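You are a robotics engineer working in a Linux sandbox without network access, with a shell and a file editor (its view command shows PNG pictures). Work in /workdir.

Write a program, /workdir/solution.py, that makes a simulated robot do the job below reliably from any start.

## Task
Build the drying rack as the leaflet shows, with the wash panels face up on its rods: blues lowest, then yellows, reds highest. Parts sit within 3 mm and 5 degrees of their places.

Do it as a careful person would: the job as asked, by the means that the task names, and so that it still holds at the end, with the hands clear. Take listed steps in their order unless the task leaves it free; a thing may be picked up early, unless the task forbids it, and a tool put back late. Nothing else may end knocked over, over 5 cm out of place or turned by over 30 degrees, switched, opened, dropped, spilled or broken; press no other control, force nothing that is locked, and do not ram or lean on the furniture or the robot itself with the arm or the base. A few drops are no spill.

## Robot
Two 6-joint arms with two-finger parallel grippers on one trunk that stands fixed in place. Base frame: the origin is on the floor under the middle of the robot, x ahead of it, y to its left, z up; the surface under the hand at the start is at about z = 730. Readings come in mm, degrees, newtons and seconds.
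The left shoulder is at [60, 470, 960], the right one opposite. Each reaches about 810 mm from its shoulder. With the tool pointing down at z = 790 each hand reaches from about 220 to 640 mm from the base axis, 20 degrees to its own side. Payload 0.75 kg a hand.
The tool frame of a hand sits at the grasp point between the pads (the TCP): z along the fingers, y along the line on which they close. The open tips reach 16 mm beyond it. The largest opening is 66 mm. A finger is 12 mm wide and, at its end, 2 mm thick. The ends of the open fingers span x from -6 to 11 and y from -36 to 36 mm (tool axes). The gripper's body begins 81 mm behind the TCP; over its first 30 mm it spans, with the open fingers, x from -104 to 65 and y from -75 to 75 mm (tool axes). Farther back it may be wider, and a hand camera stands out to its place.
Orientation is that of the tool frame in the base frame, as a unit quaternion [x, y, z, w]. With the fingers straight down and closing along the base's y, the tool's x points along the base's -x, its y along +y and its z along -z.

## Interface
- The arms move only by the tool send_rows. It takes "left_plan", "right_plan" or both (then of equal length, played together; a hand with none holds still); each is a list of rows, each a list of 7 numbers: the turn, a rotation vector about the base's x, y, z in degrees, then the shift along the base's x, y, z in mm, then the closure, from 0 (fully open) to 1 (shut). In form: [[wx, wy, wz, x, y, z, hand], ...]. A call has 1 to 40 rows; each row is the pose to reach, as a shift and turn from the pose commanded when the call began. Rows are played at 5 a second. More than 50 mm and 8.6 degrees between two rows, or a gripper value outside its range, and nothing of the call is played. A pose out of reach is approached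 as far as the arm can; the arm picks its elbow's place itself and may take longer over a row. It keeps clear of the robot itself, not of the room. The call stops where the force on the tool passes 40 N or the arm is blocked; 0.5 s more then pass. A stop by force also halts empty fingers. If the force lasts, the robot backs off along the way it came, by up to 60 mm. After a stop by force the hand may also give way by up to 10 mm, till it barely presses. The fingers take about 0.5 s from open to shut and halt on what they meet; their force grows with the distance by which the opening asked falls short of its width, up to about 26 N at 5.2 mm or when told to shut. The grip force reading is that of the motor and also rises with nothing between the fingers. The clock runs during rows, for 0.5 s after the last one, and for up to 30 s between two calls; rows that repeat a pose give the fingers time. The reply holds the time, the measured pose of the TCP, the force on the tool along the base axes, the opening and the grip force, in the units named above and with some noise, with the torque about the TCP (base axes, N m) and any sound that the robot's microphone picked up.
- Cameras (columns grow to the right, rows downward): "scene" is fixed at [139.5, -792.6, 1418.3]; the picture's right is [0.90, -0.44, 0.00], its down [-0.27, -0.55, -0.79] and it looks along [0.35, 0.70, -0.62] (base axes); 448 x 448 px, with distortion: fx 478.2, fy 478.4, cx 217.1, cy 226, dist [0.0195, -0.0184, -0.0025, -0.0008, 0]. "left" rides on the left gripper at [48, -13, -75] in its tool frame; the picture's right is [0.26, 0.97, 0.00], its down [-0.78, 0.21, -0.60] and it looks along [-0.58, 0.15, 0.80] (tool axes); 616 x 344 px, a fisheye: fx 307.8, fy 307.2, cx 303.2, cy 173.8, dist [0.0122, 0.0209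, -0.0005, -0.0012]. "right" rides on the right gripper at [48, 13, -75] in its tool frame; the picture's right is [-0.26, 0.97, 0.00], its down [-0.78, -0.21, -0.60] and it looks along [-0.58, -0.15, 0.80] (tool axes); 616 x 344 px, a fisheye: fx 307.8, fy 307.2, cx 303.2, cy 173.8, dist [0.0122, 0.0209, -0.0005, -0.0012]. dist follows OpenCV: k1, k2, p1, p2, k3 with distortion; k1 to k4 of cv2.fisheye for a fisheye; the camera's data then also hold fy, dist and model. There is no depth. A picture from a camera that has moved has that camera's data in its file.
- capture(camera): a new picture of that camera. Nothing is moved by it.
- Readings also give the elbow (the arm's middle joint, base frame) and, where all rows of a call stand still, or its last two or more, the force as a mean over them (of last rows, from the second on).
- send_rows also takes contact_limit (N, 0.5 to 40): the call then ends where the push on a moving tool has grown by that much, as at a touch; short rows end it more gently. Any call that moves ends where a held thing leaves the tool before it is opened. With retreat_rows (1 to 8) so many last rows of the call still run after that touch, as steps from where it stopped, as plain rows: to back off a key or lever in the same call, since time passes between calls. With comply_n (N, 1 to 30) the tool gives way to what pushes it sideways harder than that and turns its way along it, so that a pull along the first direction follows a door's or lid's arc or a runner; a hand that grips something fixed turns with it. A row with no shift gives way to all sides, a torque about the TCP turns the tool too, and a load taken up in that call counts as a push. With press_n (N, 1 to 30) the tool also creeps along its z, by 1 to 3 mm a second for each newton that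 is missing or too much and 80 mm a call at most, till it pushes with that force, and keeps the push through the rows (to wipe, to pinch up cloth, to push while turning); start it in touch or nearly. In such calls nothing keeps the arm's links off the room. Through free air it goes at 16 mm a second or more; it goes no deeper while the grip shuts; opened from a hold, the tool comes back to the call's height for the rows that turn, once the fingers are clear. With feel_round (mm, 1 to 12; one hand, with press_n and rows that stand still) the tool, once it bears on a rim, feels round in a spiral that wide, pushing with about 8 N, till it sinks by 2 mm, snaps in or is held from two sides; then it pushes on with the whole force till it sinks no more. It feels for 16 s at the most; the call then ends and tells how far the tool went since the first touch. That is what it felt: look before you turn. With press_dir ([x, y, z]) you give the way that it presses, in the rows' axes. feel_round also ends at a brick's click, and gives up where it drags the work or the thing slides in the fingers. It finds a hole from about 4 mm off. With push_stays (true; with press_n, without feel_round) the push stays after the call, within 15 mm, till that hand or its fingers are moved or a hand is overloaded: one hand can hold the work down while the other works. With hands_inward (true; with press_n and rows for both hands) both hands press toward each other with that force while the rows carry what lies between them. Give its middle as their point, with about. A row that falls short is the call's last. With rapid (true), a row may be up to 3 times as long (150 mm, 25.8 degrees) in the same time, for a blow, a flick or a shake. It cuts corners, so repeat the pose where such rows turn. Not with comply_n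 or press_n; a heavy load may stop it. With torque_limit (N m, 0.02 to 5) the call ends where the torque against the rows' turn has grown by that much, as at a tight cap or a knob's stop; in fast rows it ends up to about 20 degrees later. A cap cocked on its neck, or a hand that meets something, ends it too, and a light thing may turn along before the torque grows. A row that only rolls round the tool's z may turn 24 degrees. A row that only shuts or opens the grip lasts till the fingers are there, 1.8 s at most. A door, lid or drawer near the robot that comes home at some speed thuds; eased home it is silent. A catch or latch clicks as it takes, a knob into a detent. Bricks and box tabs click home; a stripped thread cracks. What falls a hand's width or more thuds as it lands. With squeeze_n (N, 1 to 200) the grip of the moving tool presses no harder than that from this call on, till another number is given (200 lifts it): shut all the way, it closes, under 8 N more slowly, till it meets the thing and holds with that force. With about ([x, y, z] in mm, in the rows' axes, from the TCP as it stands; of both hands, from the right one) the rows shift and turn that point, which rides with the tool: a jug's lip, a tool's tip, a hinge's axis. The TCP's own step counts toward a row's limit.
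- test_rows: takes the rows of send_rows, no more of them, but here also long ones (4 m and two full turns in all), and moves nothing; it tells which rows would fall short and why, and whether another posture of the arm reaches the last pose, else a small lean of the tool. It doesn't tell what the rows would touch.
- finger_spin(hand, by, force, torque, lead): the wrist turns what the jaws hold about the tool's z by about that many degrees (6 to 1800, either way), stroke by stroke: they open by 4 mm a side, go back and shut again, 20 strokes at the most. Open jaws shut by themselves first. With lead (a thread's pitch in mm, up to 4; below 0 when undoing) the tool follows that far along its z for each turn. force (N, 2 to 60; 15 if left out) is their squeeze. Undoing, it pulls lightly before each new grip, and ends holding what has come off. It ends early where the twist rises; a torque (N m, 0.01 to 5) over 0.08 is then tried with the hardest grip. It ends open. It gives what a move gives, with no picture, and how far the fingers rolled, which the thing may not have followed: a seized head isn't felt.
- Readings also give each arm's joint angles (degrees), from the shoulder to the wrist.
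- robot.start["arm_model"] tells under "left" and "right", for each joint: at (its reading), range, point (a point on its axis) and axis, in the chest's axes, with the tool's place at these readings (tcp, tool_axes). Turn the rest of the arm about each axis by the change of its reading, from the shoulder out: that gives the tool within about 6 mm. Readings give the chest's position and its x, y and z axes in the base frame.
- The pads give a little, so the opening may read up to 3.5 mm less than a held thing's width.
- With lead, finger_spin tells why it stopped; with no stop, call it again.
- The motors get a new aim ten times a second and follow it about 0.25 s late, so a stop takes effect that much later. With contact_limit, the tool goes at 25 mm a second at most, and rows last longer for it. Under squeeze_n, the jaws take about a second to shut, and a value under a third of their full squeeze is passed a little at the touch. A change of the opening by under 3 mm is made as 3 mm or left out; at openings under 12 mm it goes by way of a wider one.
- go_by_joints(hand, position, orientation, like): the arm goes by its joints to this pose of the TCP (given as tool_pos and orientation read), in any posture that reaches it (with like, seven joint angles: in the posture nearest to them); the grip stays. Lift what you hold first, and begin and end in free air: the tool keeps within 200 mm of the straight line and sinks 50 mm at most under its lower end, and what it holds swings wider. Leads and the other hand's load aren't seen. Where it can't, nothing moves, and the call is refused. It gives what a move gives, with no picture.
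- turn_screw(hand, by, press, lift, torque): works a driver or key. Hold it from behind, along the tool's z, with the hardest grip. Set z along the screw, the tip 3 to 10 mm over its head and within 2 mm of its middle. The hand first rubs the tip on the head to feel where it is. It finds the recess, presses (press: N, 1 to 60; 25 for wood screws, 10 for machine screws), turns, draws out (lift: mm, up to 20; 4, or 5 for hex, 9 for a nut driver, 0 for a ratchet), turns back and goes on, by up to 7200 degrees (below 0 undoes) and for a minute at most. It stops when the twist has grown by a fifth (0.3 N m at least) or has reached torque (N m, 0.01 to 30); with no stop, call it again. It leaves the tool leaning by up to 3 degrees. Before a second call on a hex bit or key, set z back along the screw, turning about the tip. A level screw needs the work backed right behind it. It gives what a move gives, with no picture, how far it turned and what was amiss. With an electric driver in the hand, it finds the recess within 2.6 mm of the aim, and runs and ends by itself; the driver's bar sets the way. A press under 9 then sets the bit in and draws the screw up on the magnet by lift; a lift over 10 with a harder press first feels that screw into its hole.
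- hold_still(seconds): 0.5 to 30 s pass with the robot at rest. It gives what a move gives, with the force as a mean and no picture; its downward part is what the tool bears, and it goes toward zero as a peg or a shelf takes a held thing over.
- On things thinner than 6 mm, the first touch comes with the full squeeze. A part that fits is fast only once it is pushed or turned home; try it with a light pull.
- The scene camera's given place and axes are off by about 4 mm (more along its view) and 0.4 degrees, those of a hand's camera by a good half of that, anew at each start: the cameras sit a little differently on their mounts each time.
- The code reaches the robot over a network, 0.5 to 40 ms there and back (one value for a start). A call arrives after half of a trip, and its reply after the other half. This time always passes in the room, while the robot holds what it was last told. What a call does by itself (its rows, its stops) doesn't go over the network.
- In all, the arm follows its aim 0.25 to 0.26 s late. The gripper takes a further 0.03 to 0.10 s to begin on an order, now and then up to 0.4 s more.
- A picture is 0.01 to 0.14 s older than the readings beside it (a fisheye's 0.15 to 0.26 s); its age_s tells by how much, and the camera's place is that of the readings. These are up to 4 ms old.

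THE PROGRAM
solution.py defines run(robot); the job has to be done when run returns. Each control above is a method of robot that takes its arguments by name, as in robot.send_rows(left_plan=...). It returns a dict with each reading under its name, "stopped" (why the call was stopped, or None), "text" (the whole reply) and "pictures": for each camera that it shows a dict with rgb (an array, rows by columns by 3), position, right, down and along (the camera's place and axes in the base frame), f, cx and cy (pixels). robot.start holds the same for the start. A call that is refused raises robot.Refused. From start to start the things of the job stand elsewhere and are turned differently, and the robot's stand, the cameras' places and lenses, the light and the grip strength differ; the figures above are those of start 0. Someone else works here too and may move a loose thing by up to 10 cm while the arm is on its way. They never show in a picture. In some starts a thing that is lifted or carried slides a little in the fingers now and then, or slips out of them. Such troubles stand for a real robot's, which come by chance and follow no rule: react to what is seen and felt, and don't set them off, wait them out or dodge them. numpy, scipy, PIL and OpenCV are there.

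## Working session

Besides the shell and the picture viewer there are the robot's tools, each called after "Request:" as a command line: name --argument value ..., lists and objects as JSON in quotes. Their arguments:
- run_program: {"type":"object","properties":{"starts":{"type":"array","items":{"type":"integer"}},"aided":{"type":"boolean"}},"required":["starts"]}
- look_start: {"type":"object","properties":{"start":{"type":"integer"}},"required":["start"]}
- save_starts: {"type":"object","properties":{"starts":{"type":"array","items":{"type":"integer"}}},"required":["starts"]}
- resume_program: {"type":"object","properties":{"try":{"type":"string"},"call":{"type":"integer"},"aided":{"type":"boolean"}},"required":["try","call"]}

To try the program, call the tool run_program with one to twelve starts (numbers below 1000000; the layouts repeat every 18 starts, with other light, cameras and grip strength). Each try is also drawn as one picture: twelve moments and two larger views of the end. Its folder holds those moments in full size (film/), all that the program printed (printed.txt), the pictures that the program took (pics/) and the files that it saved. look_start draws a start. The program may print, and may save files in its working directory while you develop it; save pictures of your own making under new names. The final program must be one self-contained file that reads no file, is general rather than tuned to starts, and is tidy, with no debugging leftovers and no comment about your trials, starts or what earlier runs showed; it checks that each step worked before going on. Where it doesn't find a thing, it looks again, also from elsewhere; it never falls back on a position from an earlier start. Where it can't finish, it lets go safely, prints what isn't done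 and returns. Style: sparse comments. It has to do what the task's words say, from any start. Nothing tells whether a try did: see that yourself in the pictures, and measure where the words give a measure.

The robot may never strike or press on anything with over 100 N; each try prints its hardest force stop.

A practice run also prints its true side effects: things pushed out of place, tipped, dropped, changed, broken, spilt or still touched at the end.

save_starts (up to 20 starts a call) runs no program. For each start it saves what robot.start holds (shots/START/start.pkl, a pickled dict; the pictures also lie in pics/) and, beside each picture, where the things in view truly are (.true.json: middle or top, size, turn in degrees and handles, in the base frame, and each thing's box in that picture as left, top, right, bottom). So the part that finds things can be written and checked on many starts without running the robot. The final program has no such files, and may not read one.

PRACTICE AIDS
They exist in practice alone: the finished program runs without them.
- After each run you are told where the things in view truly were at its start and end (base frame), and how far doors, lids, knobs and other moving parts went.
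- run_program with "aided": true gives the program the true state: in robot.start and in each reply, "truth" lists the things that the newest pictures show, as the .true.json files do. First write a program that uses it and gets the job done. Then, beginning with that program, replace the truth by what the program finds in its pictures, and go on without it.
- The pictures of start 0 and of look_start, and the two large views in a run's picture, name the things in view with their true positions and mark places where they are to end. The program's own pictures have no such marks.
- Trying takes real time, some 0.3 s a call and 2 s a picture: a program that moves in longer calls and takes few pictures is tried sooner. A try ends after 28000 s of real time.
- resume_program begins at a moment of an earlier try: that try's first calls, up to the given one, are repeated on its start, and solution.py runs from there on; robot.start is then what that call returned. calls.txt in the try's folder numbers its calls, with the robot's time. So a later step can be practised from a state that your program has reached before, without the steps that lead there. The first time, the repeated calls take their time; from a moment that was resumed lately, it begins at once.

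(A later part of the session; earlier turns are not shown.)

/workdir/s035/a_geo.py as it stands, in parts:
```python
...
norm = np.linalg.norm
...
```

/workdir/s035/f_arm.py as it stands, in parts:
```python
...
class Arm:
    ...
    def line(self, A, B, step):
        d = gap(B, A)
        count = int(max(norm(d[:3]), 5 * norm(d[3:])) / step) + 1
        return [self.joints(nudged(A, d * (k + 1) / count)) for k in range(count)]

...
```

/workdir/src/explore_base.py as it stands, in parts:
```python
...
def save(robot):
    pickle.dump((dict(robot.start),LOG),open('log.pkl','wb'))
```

```bash
cd /workdir && cmp solution.py final035.py && echo same && wc -l solution.py && ls runs | tail -15 && ls runs/035_start125 runs/035_start125/film && ls runs/035_start125/pics | tail -8 && for k in $(seq 125 136); do echo "== $k"; cat runs/035_start$k/printed.txt | tail -5; done
```

```text
same
2001 solution.py
034_start122
034_start123
034_start124
035_start125
035_start126
035_start127
035_start128
035_start129
035_start130
035_start131
035_start132
035_start133
035_start134
035_start135
035_start136
runs/035_start125:
calls.txt
film
film.png
pics
printed.txt
solution.py

runs/035_start125/film:
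00_0s.png
01_53s.png
02_129s.png
03_213s.png
04_340s.png
05_549s.png
06_755s.png
07_1038s.png
08_1291s.png
09_1598s.png
10_1866s.png
11_2291s.png
993_right.json
993_right.png
995_right.json
995_right.png
997_right.json
997_right.png
999_right.json
999_right.png
== 125
== 126
== 127
== 128
== 129
== 130
== 131
== 132
== 133
== 134
== 135
== 136
```

```bash
cd /workdir && python - <<'E'
from PIL import Image
import glob
im=Image.open('runs/035_start125/film.png'); print(im.size)
im=Image.open(glob.glob('runs/035_start125/film/11_*.png')[0]); print(im.size)
E
tail -5 runs/035_start125/calls.txt; wc -l runs/035_start*/calls.txt
```

```text
(1280, 1000)
(640, 400)
1021 2281.6 s send_rows
1022 2285.3 s send_rows
1023 2285.3 s capture
1024 2289.8 s send_rows
1025 2291.0 s send_rows
  1025 runs/035_start125/calls.txt
   921 runs/035_start126/calls.txt
  1155 runs/035_start127/calls.txt
  1128 runs/035_start128/calls.txt
   945 runs/035_start129/calls.txt
   956 runs/035_start130/calls.txt
   823 runs/035_start131/calls.txt
   894 runs/035_start132/calls.txt
   750 runs/035_start133/calls.txt
   971 runs/035_start134/calls.txt
   790 runs/035_start135/calls.txt
   817 runs/035_start136/calls.txt
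 11175 total
```

View /workdir/runs/035_start135/film.png

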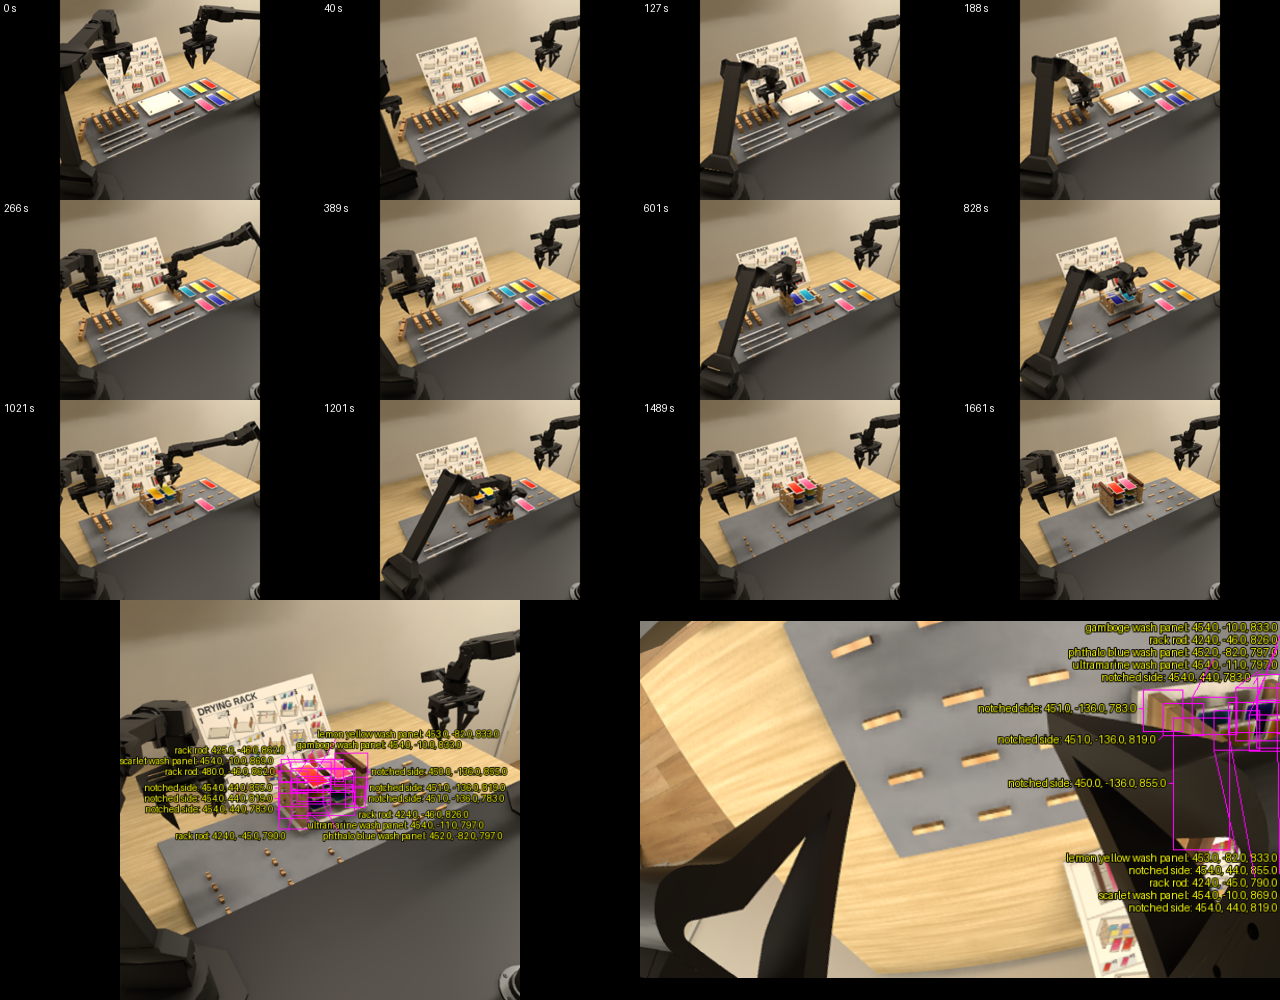

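```bash
cd /workdir && python - <<'E'
from PIL import Image, ImageDraw
import glob, os, re
tiles=[]
for k in range(125,137):
    fs=glob.glob(f'runs/035_start{k}/pics/*.png')
    fs.sort(key=lambda f:int(os.path.basename(f).split('_')[0]))
    print(k,[os.path.basename(f) for f in fs[-5:]])
    im=Image.open(fs[-1]).convert('RGB')
    ImageDraw.Draw(im).text((5,5),f'{k} {os.path.basename(fs[-1])}',fill=(0,255,0))
    tiles.append(im)
for n in range(2):
    W=Image.new('RGB',(616*2,344*3))
    for i,t in enumerate(tiles[6*n:6*n+6]):
        W.paste(t,((i%2)*616,(i//2)*344))
    W.save(f'v/end{n}.png')
E
```

```text
125 ['1075_left.png', '1078_right.png', '1081_left.png', '1084_right.png', '1087_left.png']
126 ['970_left.png', '973_right.png', '976_left.png', '979_right.png', '982_left.png']
127 ['1208_left.png', '1211_right.png', '1214_left.png', '1217_right.png', '1220_left.png']
128 ['1181_left.png', '1184_right.png', '1187_left.png', '1190_right.png', '1193_left.png']
129 ['993_left.png', '996_right.png', '999_left.png', '1002_right.png', '1006_left.png']
130 ['1005_left.png', '1008_right.png', '1011_left.png', '1014_right.png', '1017_left.png']
131 ['868_left.png', '871_right.png', '874_left.png', '877_right.png', '880_left.png']
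132 ['943_left.png', '946_right.png', '949_left.png', '952_right.png', '955_left.png']
133 ['793_left.png', '796_right.png', '800_left.png', '803_right.png', '806_left.png']
134 ['1022_left.png', '1025_right.png', '1028_left.png', '1031_right.png', '1034_left.png']
135 ['834_left.png', '837_right.png', '840_left.png', '843_right.png', '847_left.png']
136 ['861_left.png', '864_right.png', '867_left.png', '871_right.png', '874_left.png']
```

View /workdir/v/end0.png

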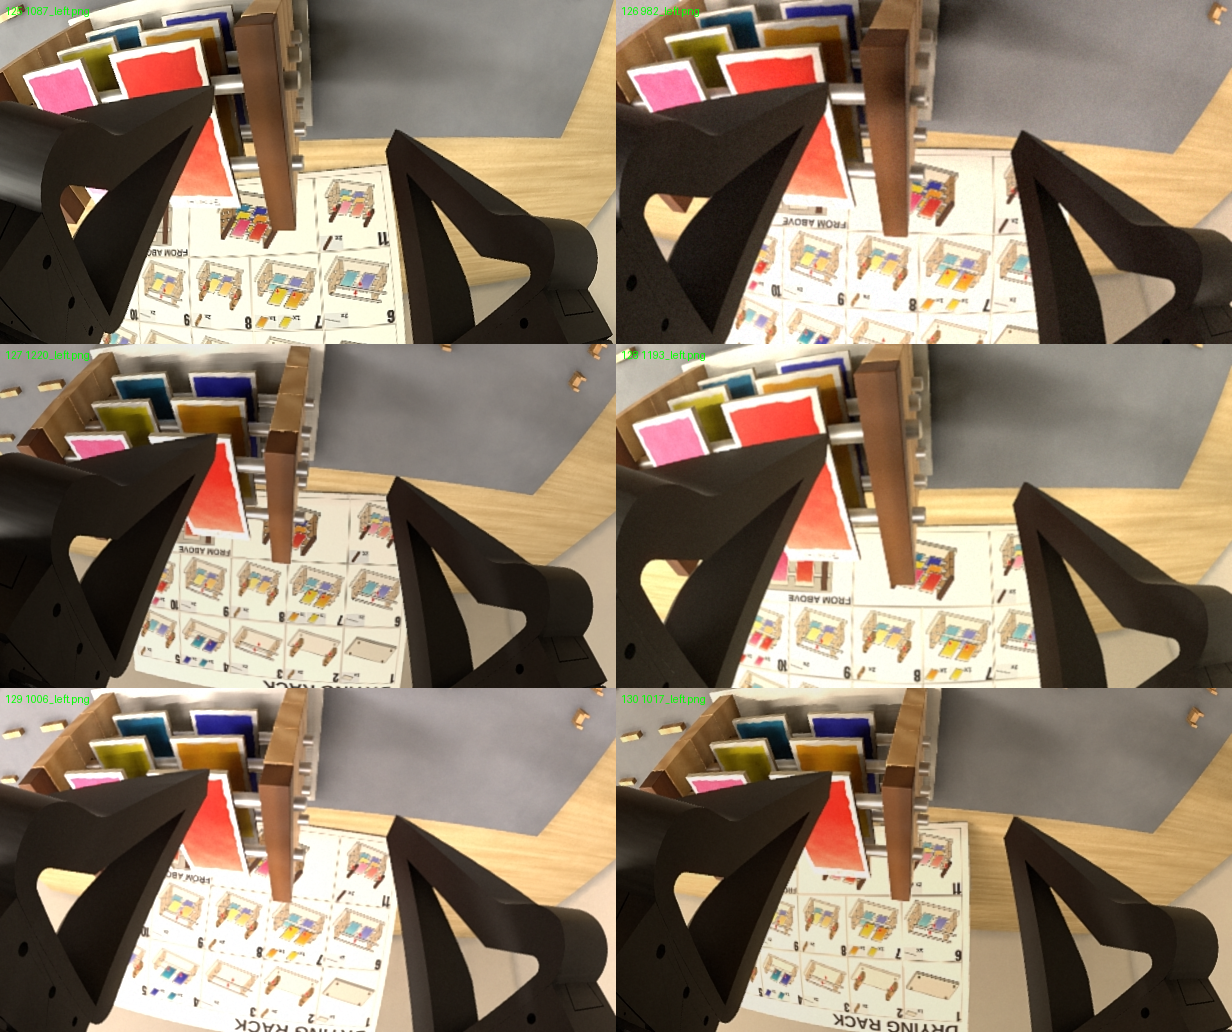

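View /workdir/v/end1.png

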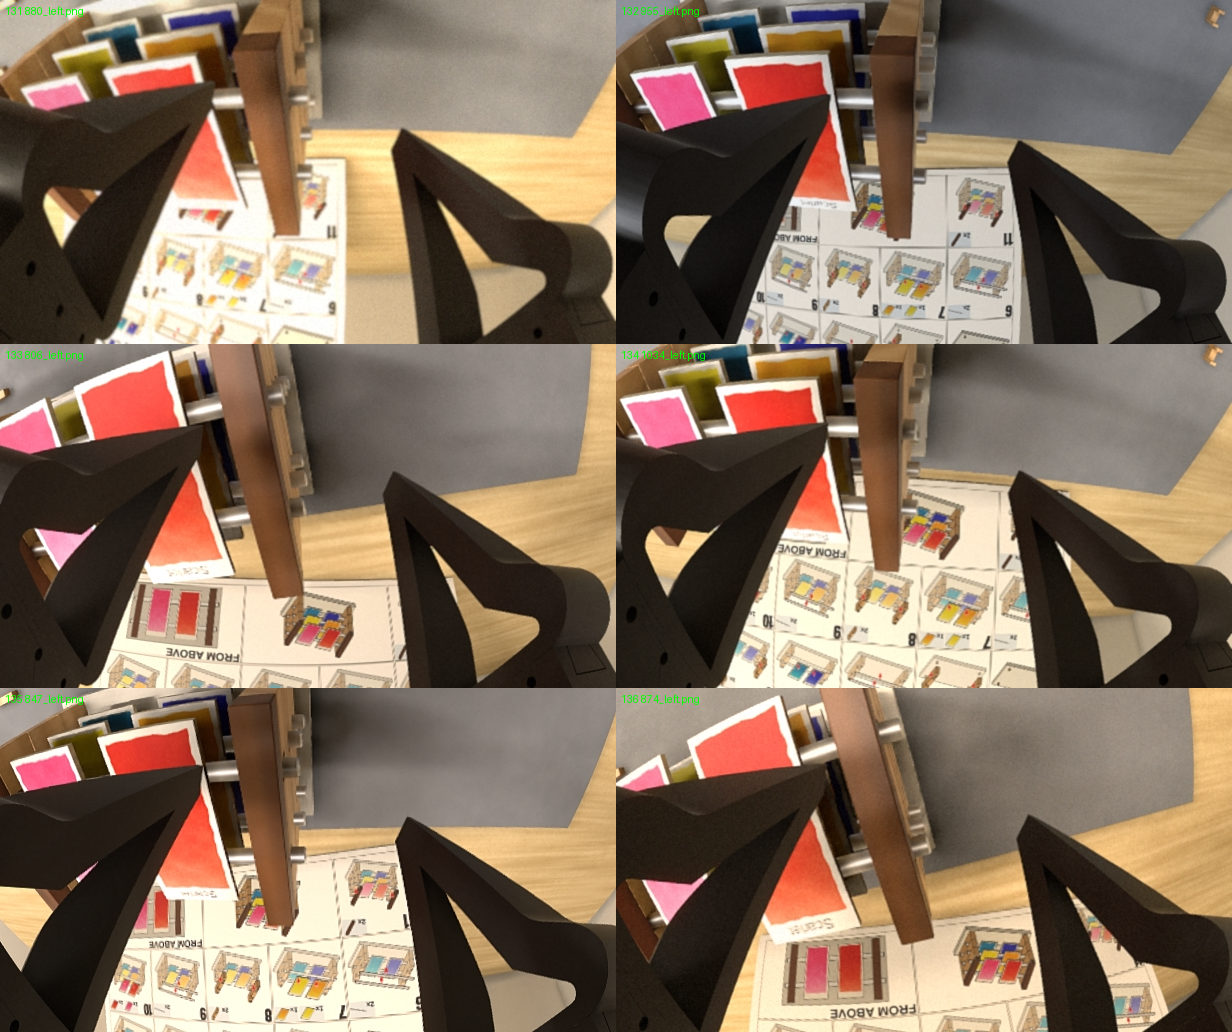

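```bash
cd /workdir && python - <<'E'
from PIL import Image, ImageDraw
import glob, os, re
tiles=[]
for k in range(125,137):
    fs=glob.glob(f'runs/035_start{k}/pics/*_right.png')
    fs.sort(key=lambda f:int(os.path.basename(f).split('_')[0]))
    im=Image.open(fs[-1]).convert('RGB')
    ImageDraw.Draw(im).text((5,5),f'{k} {os.path.basename(fs[-1])}',fill=(0,255,0))
    tiles.append(im)
for n in range(2):
    W=Image.new('RGB',(616*2,344*3))
    for i,t in enumerate(tiles[6*n:6*n+6]):
        W.paste(t,((i%2)*616,(i//2)*344))
    W.save(f'v/end{n}.png')
W=Image.new('RGB',(400*4,300*3))
for i,k in enumerate(range(125,137)):
    im=Image.open(glob.glob(f'runs/035_start{k}/film/11_*.png')[0]).convert('RGB').crop((120,40,520,340))
    ImageDraw.Draw(im).text((5,5),f'{k}',fill=(0,255,0))
    W.paste(im,((i%4)*400,(i//4)*300))
W.save('v/end2.png')
E
```

```text
(no output)
```

View /workdir/v/end0.png

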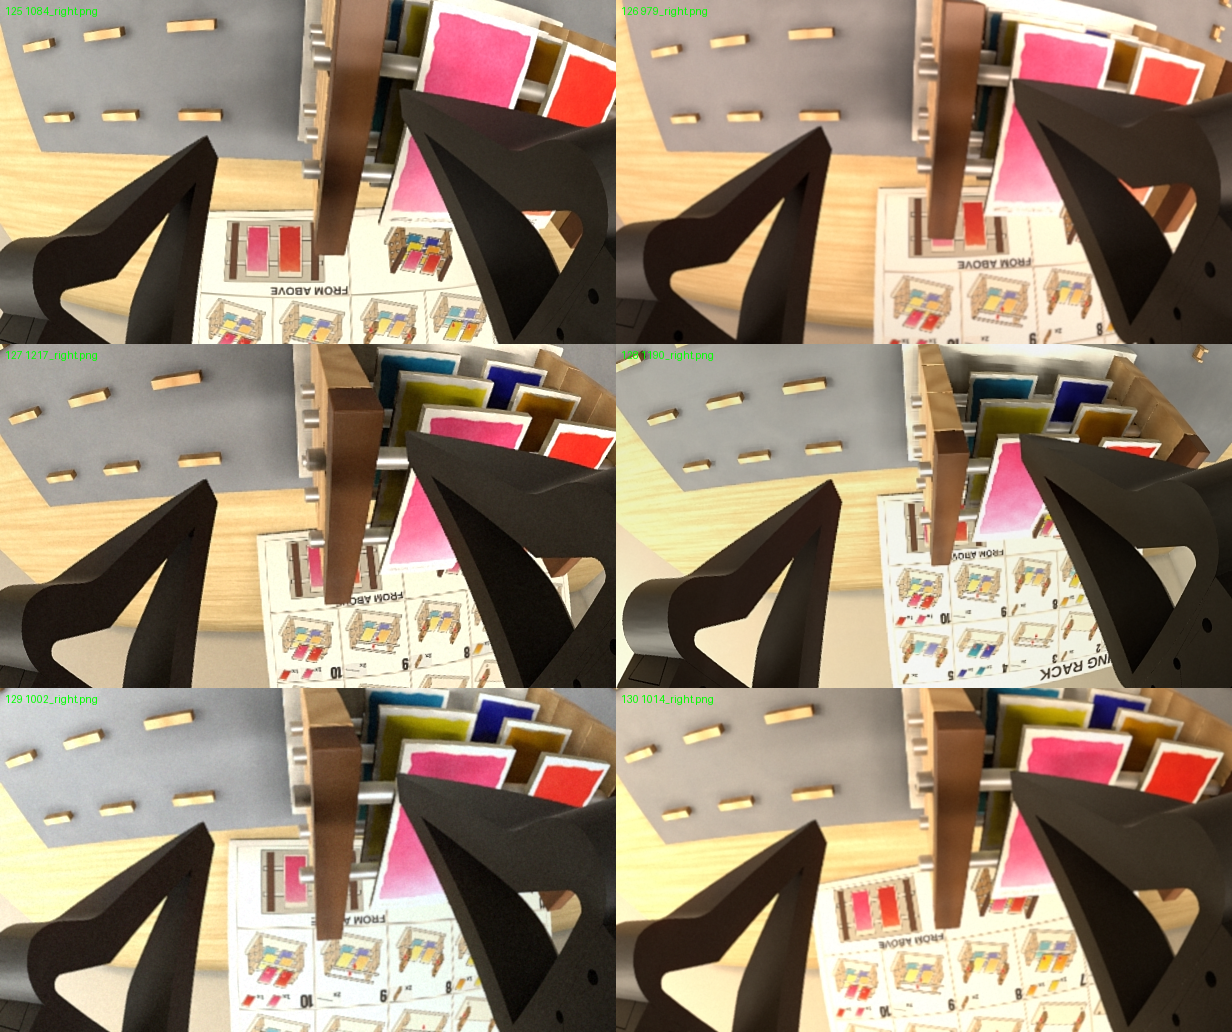

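View /workdir/v/end1.png

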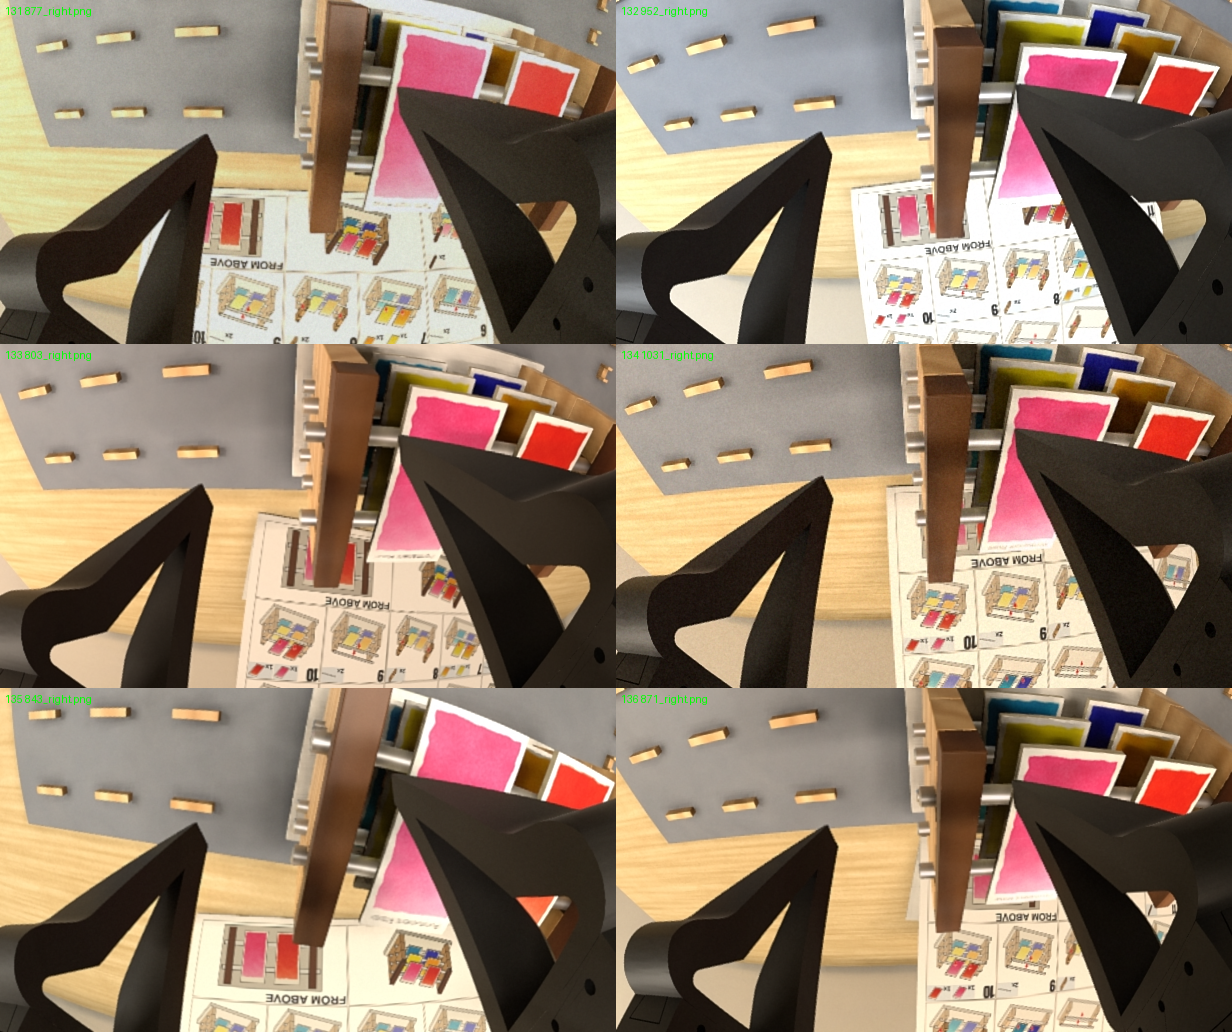

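View /workdir/v/end2.png

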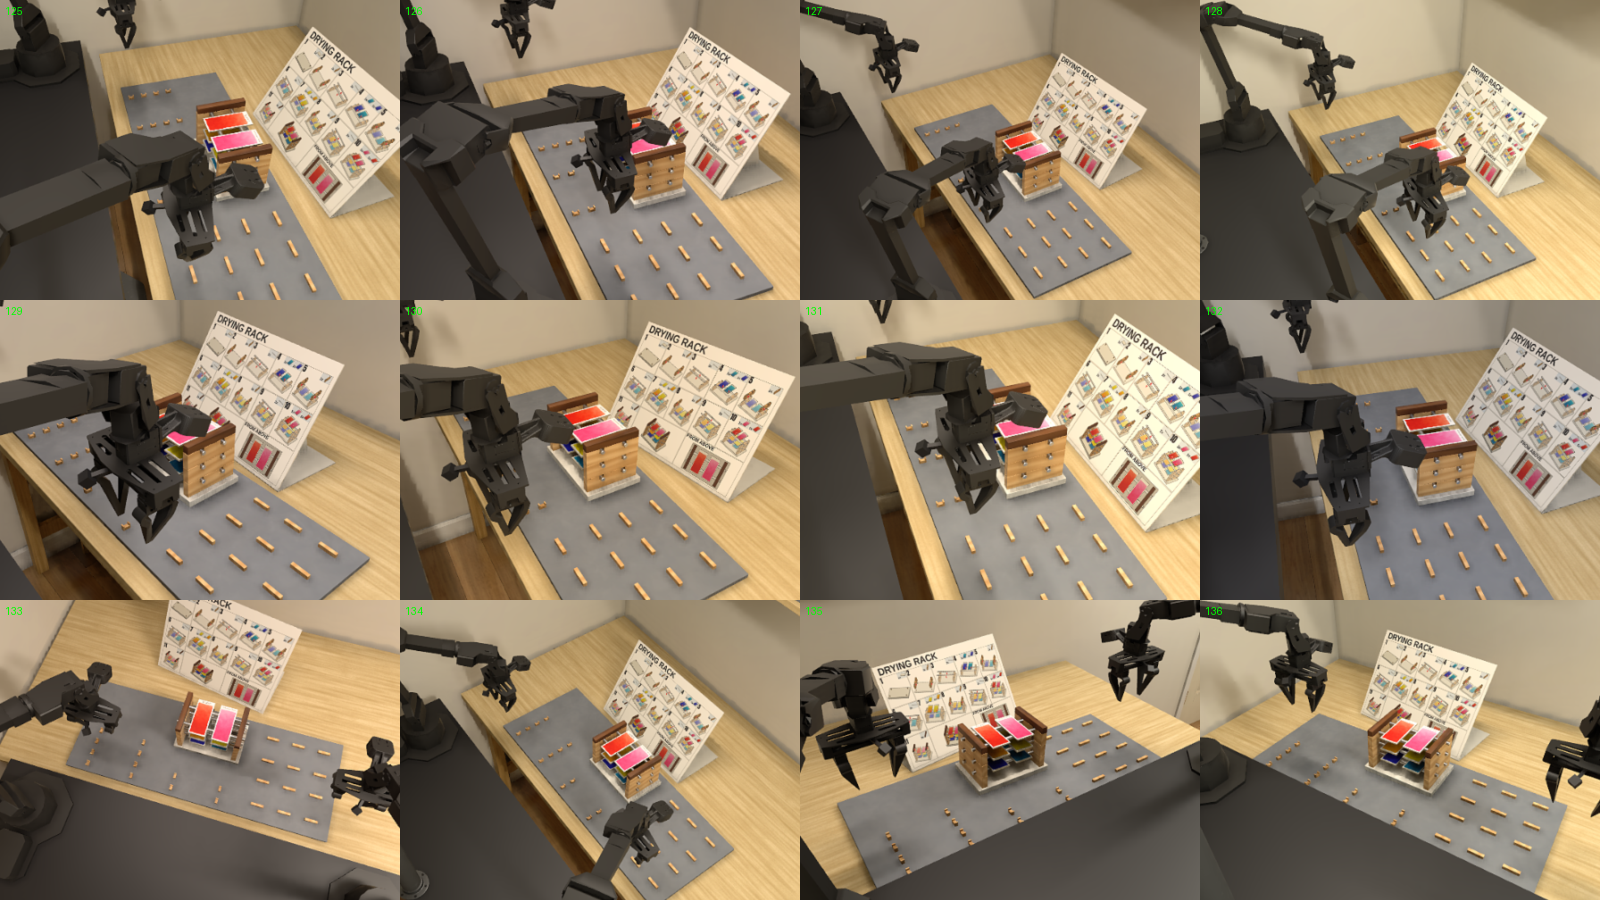

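```bash
cd /workdir && python - <<'E'
from PIL import Image, ImageDraw
import glob, os
for k,box in ((135,(270,180,360,240)),(125,(310,170,400,250))):
    fs=sorted(glob.glob(f'runs/035_start{k}/film/*.png'))
    w,h=(box[2]-box[0])*4,(box[3]-box[1])*4
    W=Image.new('RGB',(w*4,h*3))
    for i,f in enumerate(fs):
        im=Image.open(f).convert('RGB').crop(box).resize((w,h),Image.BICUBIC)
        ImageDraw.Draw(im).text((5,5),os.path.basename(f),fill=(0,255,0))
        W.paste(im,((i%4)*w,(i//4)*h))
    W.save(f'v/b{k}.png')
E
ls runs/035_start135/pics | grep -c scene; cat runs/035_start135/pics/843_right.json
```

```text
2
{"position": [407.6, -155.6, 995.6], "right": [-0.1261, 0.9918, -0.0222], "down": [0.8692, 0.1212, 0.4794], "along": [0.4782, 0.0412, -0.8774], "f": 307.8, "cx": 303.2, "cy": 173.8, "fy": 307.2, "dist": [0.0122, 0.0209, -0.0005, -0.0012], "model": "fisheye", "age_s": 0.187}
```

View /workdir/v/b135.png

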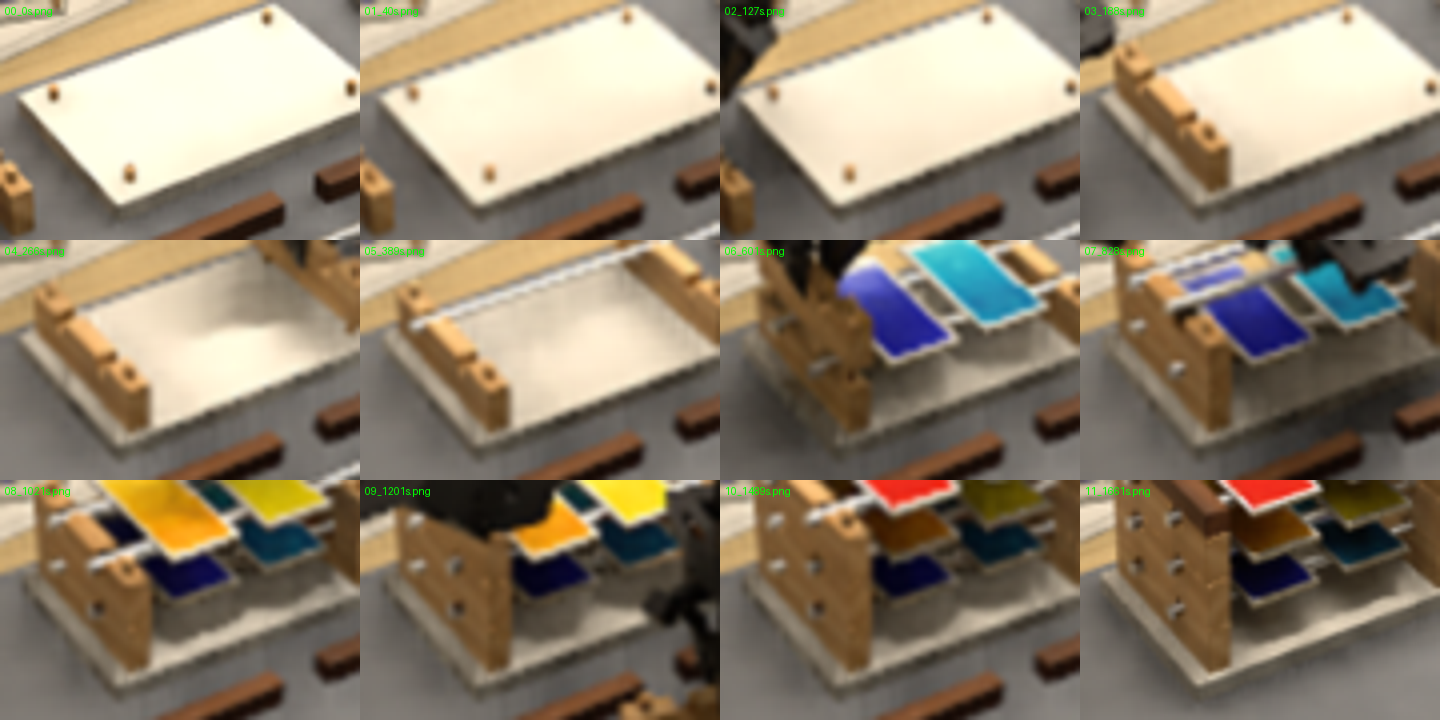

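```bash
cd /workdir && python - <<'E'
from PIL import Image, ImageDraw
import glob, os, numpy as np
from scipy.ndimage import map_coordinates
fs=sorted(glob.glob('runs/035_start135/film/*.png'))
box=(270,160,390,240)
w,h=(box[2]-box[0])*4,(box[3]-box[1])*4
W=Image.new('RGB',(w*3,h*3))
for i,f in enumerate([fs[j] for j in (1,3,4,5,6,7,8,10,11)]):
    im=Image.open(f).convert('RGB').crop(box).resize((w,h),Image.BICUBIC)
    d=ImageDraw.Draw(im); d.text((5,5),os.path.basename(f),fill=(0,255,0))
    d.line((120,287,432,172),fill=(255,0,0))
    W.paste(im,((i%3)*w,(i//3)*h))
W.save('v/b135.png')
a,b=np.array([300,231.5]),np.array([378,203.])
n=np.array([-(b-a)[1],(b-a)[0]]);n/=np.linalg.norm(n)
for f in fs:
    g=np.asarray(Image.open(f).convert('L'),float)
    out=[]
    for t0 in (0.1,0.4,0.7):
        s=np.arange(-5,5,.1)
        prof=np.mean([map_coordinates(g,((a+(b-a)*t)[None]+s[:,None]*n)[:,::-1].T,order=3) for t in np.linspace(t0,t0+.2,15)],0)
        d=np.gradient(prof); j=d.argmin(); out.append(f'{s[j]:5.1f}({-d[j]*10:3.0f})')
    print(os.path.basename(f).ljust(14),*out)
E
```

```text
00_0s.png       -1.3(100)  -2.0( 97)  -2.6( 79)
01_40s.png      -1.2( 79)  -1.9( 76)  -2.6( 54)
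02_127s.png     -1.2( 79)  -1.9( 76)  -2.6( 54)
03_188s.png     -1.2( 70)  -1.9( 76)  -2.6( 53)
04_266s.png     -1.2( 71)  -1.9( 70)  -2.5( 29)
05_389s.png     -1.0( 68)  -1.3( 77)  -1.4( 40)
06_601s.png     -0.9( 35)  -1.3( 54)  -1.4( 34)
07_828s.png     -0.8( 26)  -1.4( 21)  -1.4( 22)
08_1021s.png    -1.0( 56)  -1.3( 49)  -1.3( 28)
09_1201s.png    -1.0( 52)  -1.3( 36)  -3.8(  2)
10_1489s.png    -1.0( 50)  -1.3( 54)  -1.4( 30)
11_1661s.png    -1.1( 72)  -1.4( 83)  -1.6( 55)
```

View /workdir/v/b135.png

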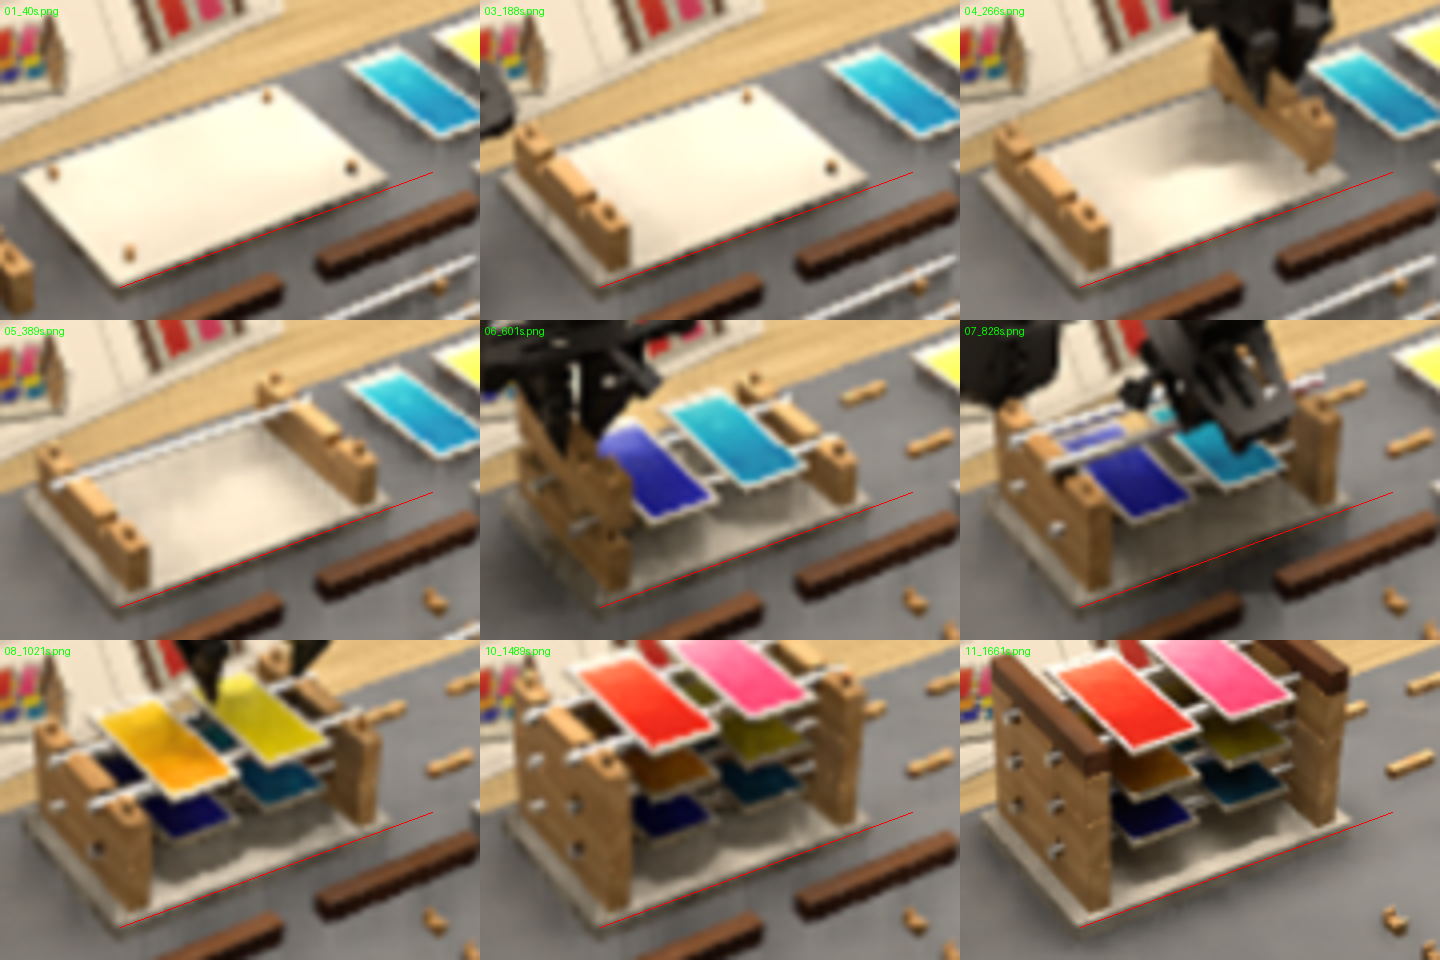

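```bash
cd /workdir && awk '$2>250 && $2<345' runs/035_start135/calls.txt | awk '{printf "%s:%s:%s  ", $1,$2,substr($4,1,4)} END{print ""}'; ls runs/035_start135/pics/*.png | xargs -n1 basename | sort -n | awk -F_ '$1>105 && $1<175' | tr '\n' ' '
```

```text
115:251.3:send  116:251.3:capt  117:254.0:send  118:254.0:capt  119:256.8:send  120:256.8:capt  121:259.7:send  122:259.7:capt  123:262.7:send  124:262.7:capt  125:265.6:send  126:265.6:capt  127:266.9:send  128:266.9:capt  129:268.8:send  130:270.3:send  131:271.5:send  132:275.1:send  133:275.1:capt  134:285.7:send  135:285.7:capt  136:287.6:send  137:290.4:send  138:291.7:send  139:291.7:capt  140:293.4:send  141:294.9:send  142:294.9:capt  143:298.9:send  144:300.4:send  145:301.9:send  146:303.9:send  147:306.5:send  148:306.6:capt  149:312.4:send  150:312.4:capt  151:317.2:send  152:317.2:capt  153:326.8:send  154:326.8:capt  155:330.2:send  156:330.2:capt  157:336.8:send  158:336.8:capt  159:338.2:send  160:340.9:send  161:343.9:send  
106_left.png 110_left.png 113_left.png 115_left.png 118_left.png 120_left.png 127_left.png 131_right.png 135_right.png 138_right.png 141_right.png 143_right.png 145_right.png 147_right.png 149_right.png 152_right.png 154_right.png 159_right.png 162_right.png 166_right.png 169_right.png 
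```

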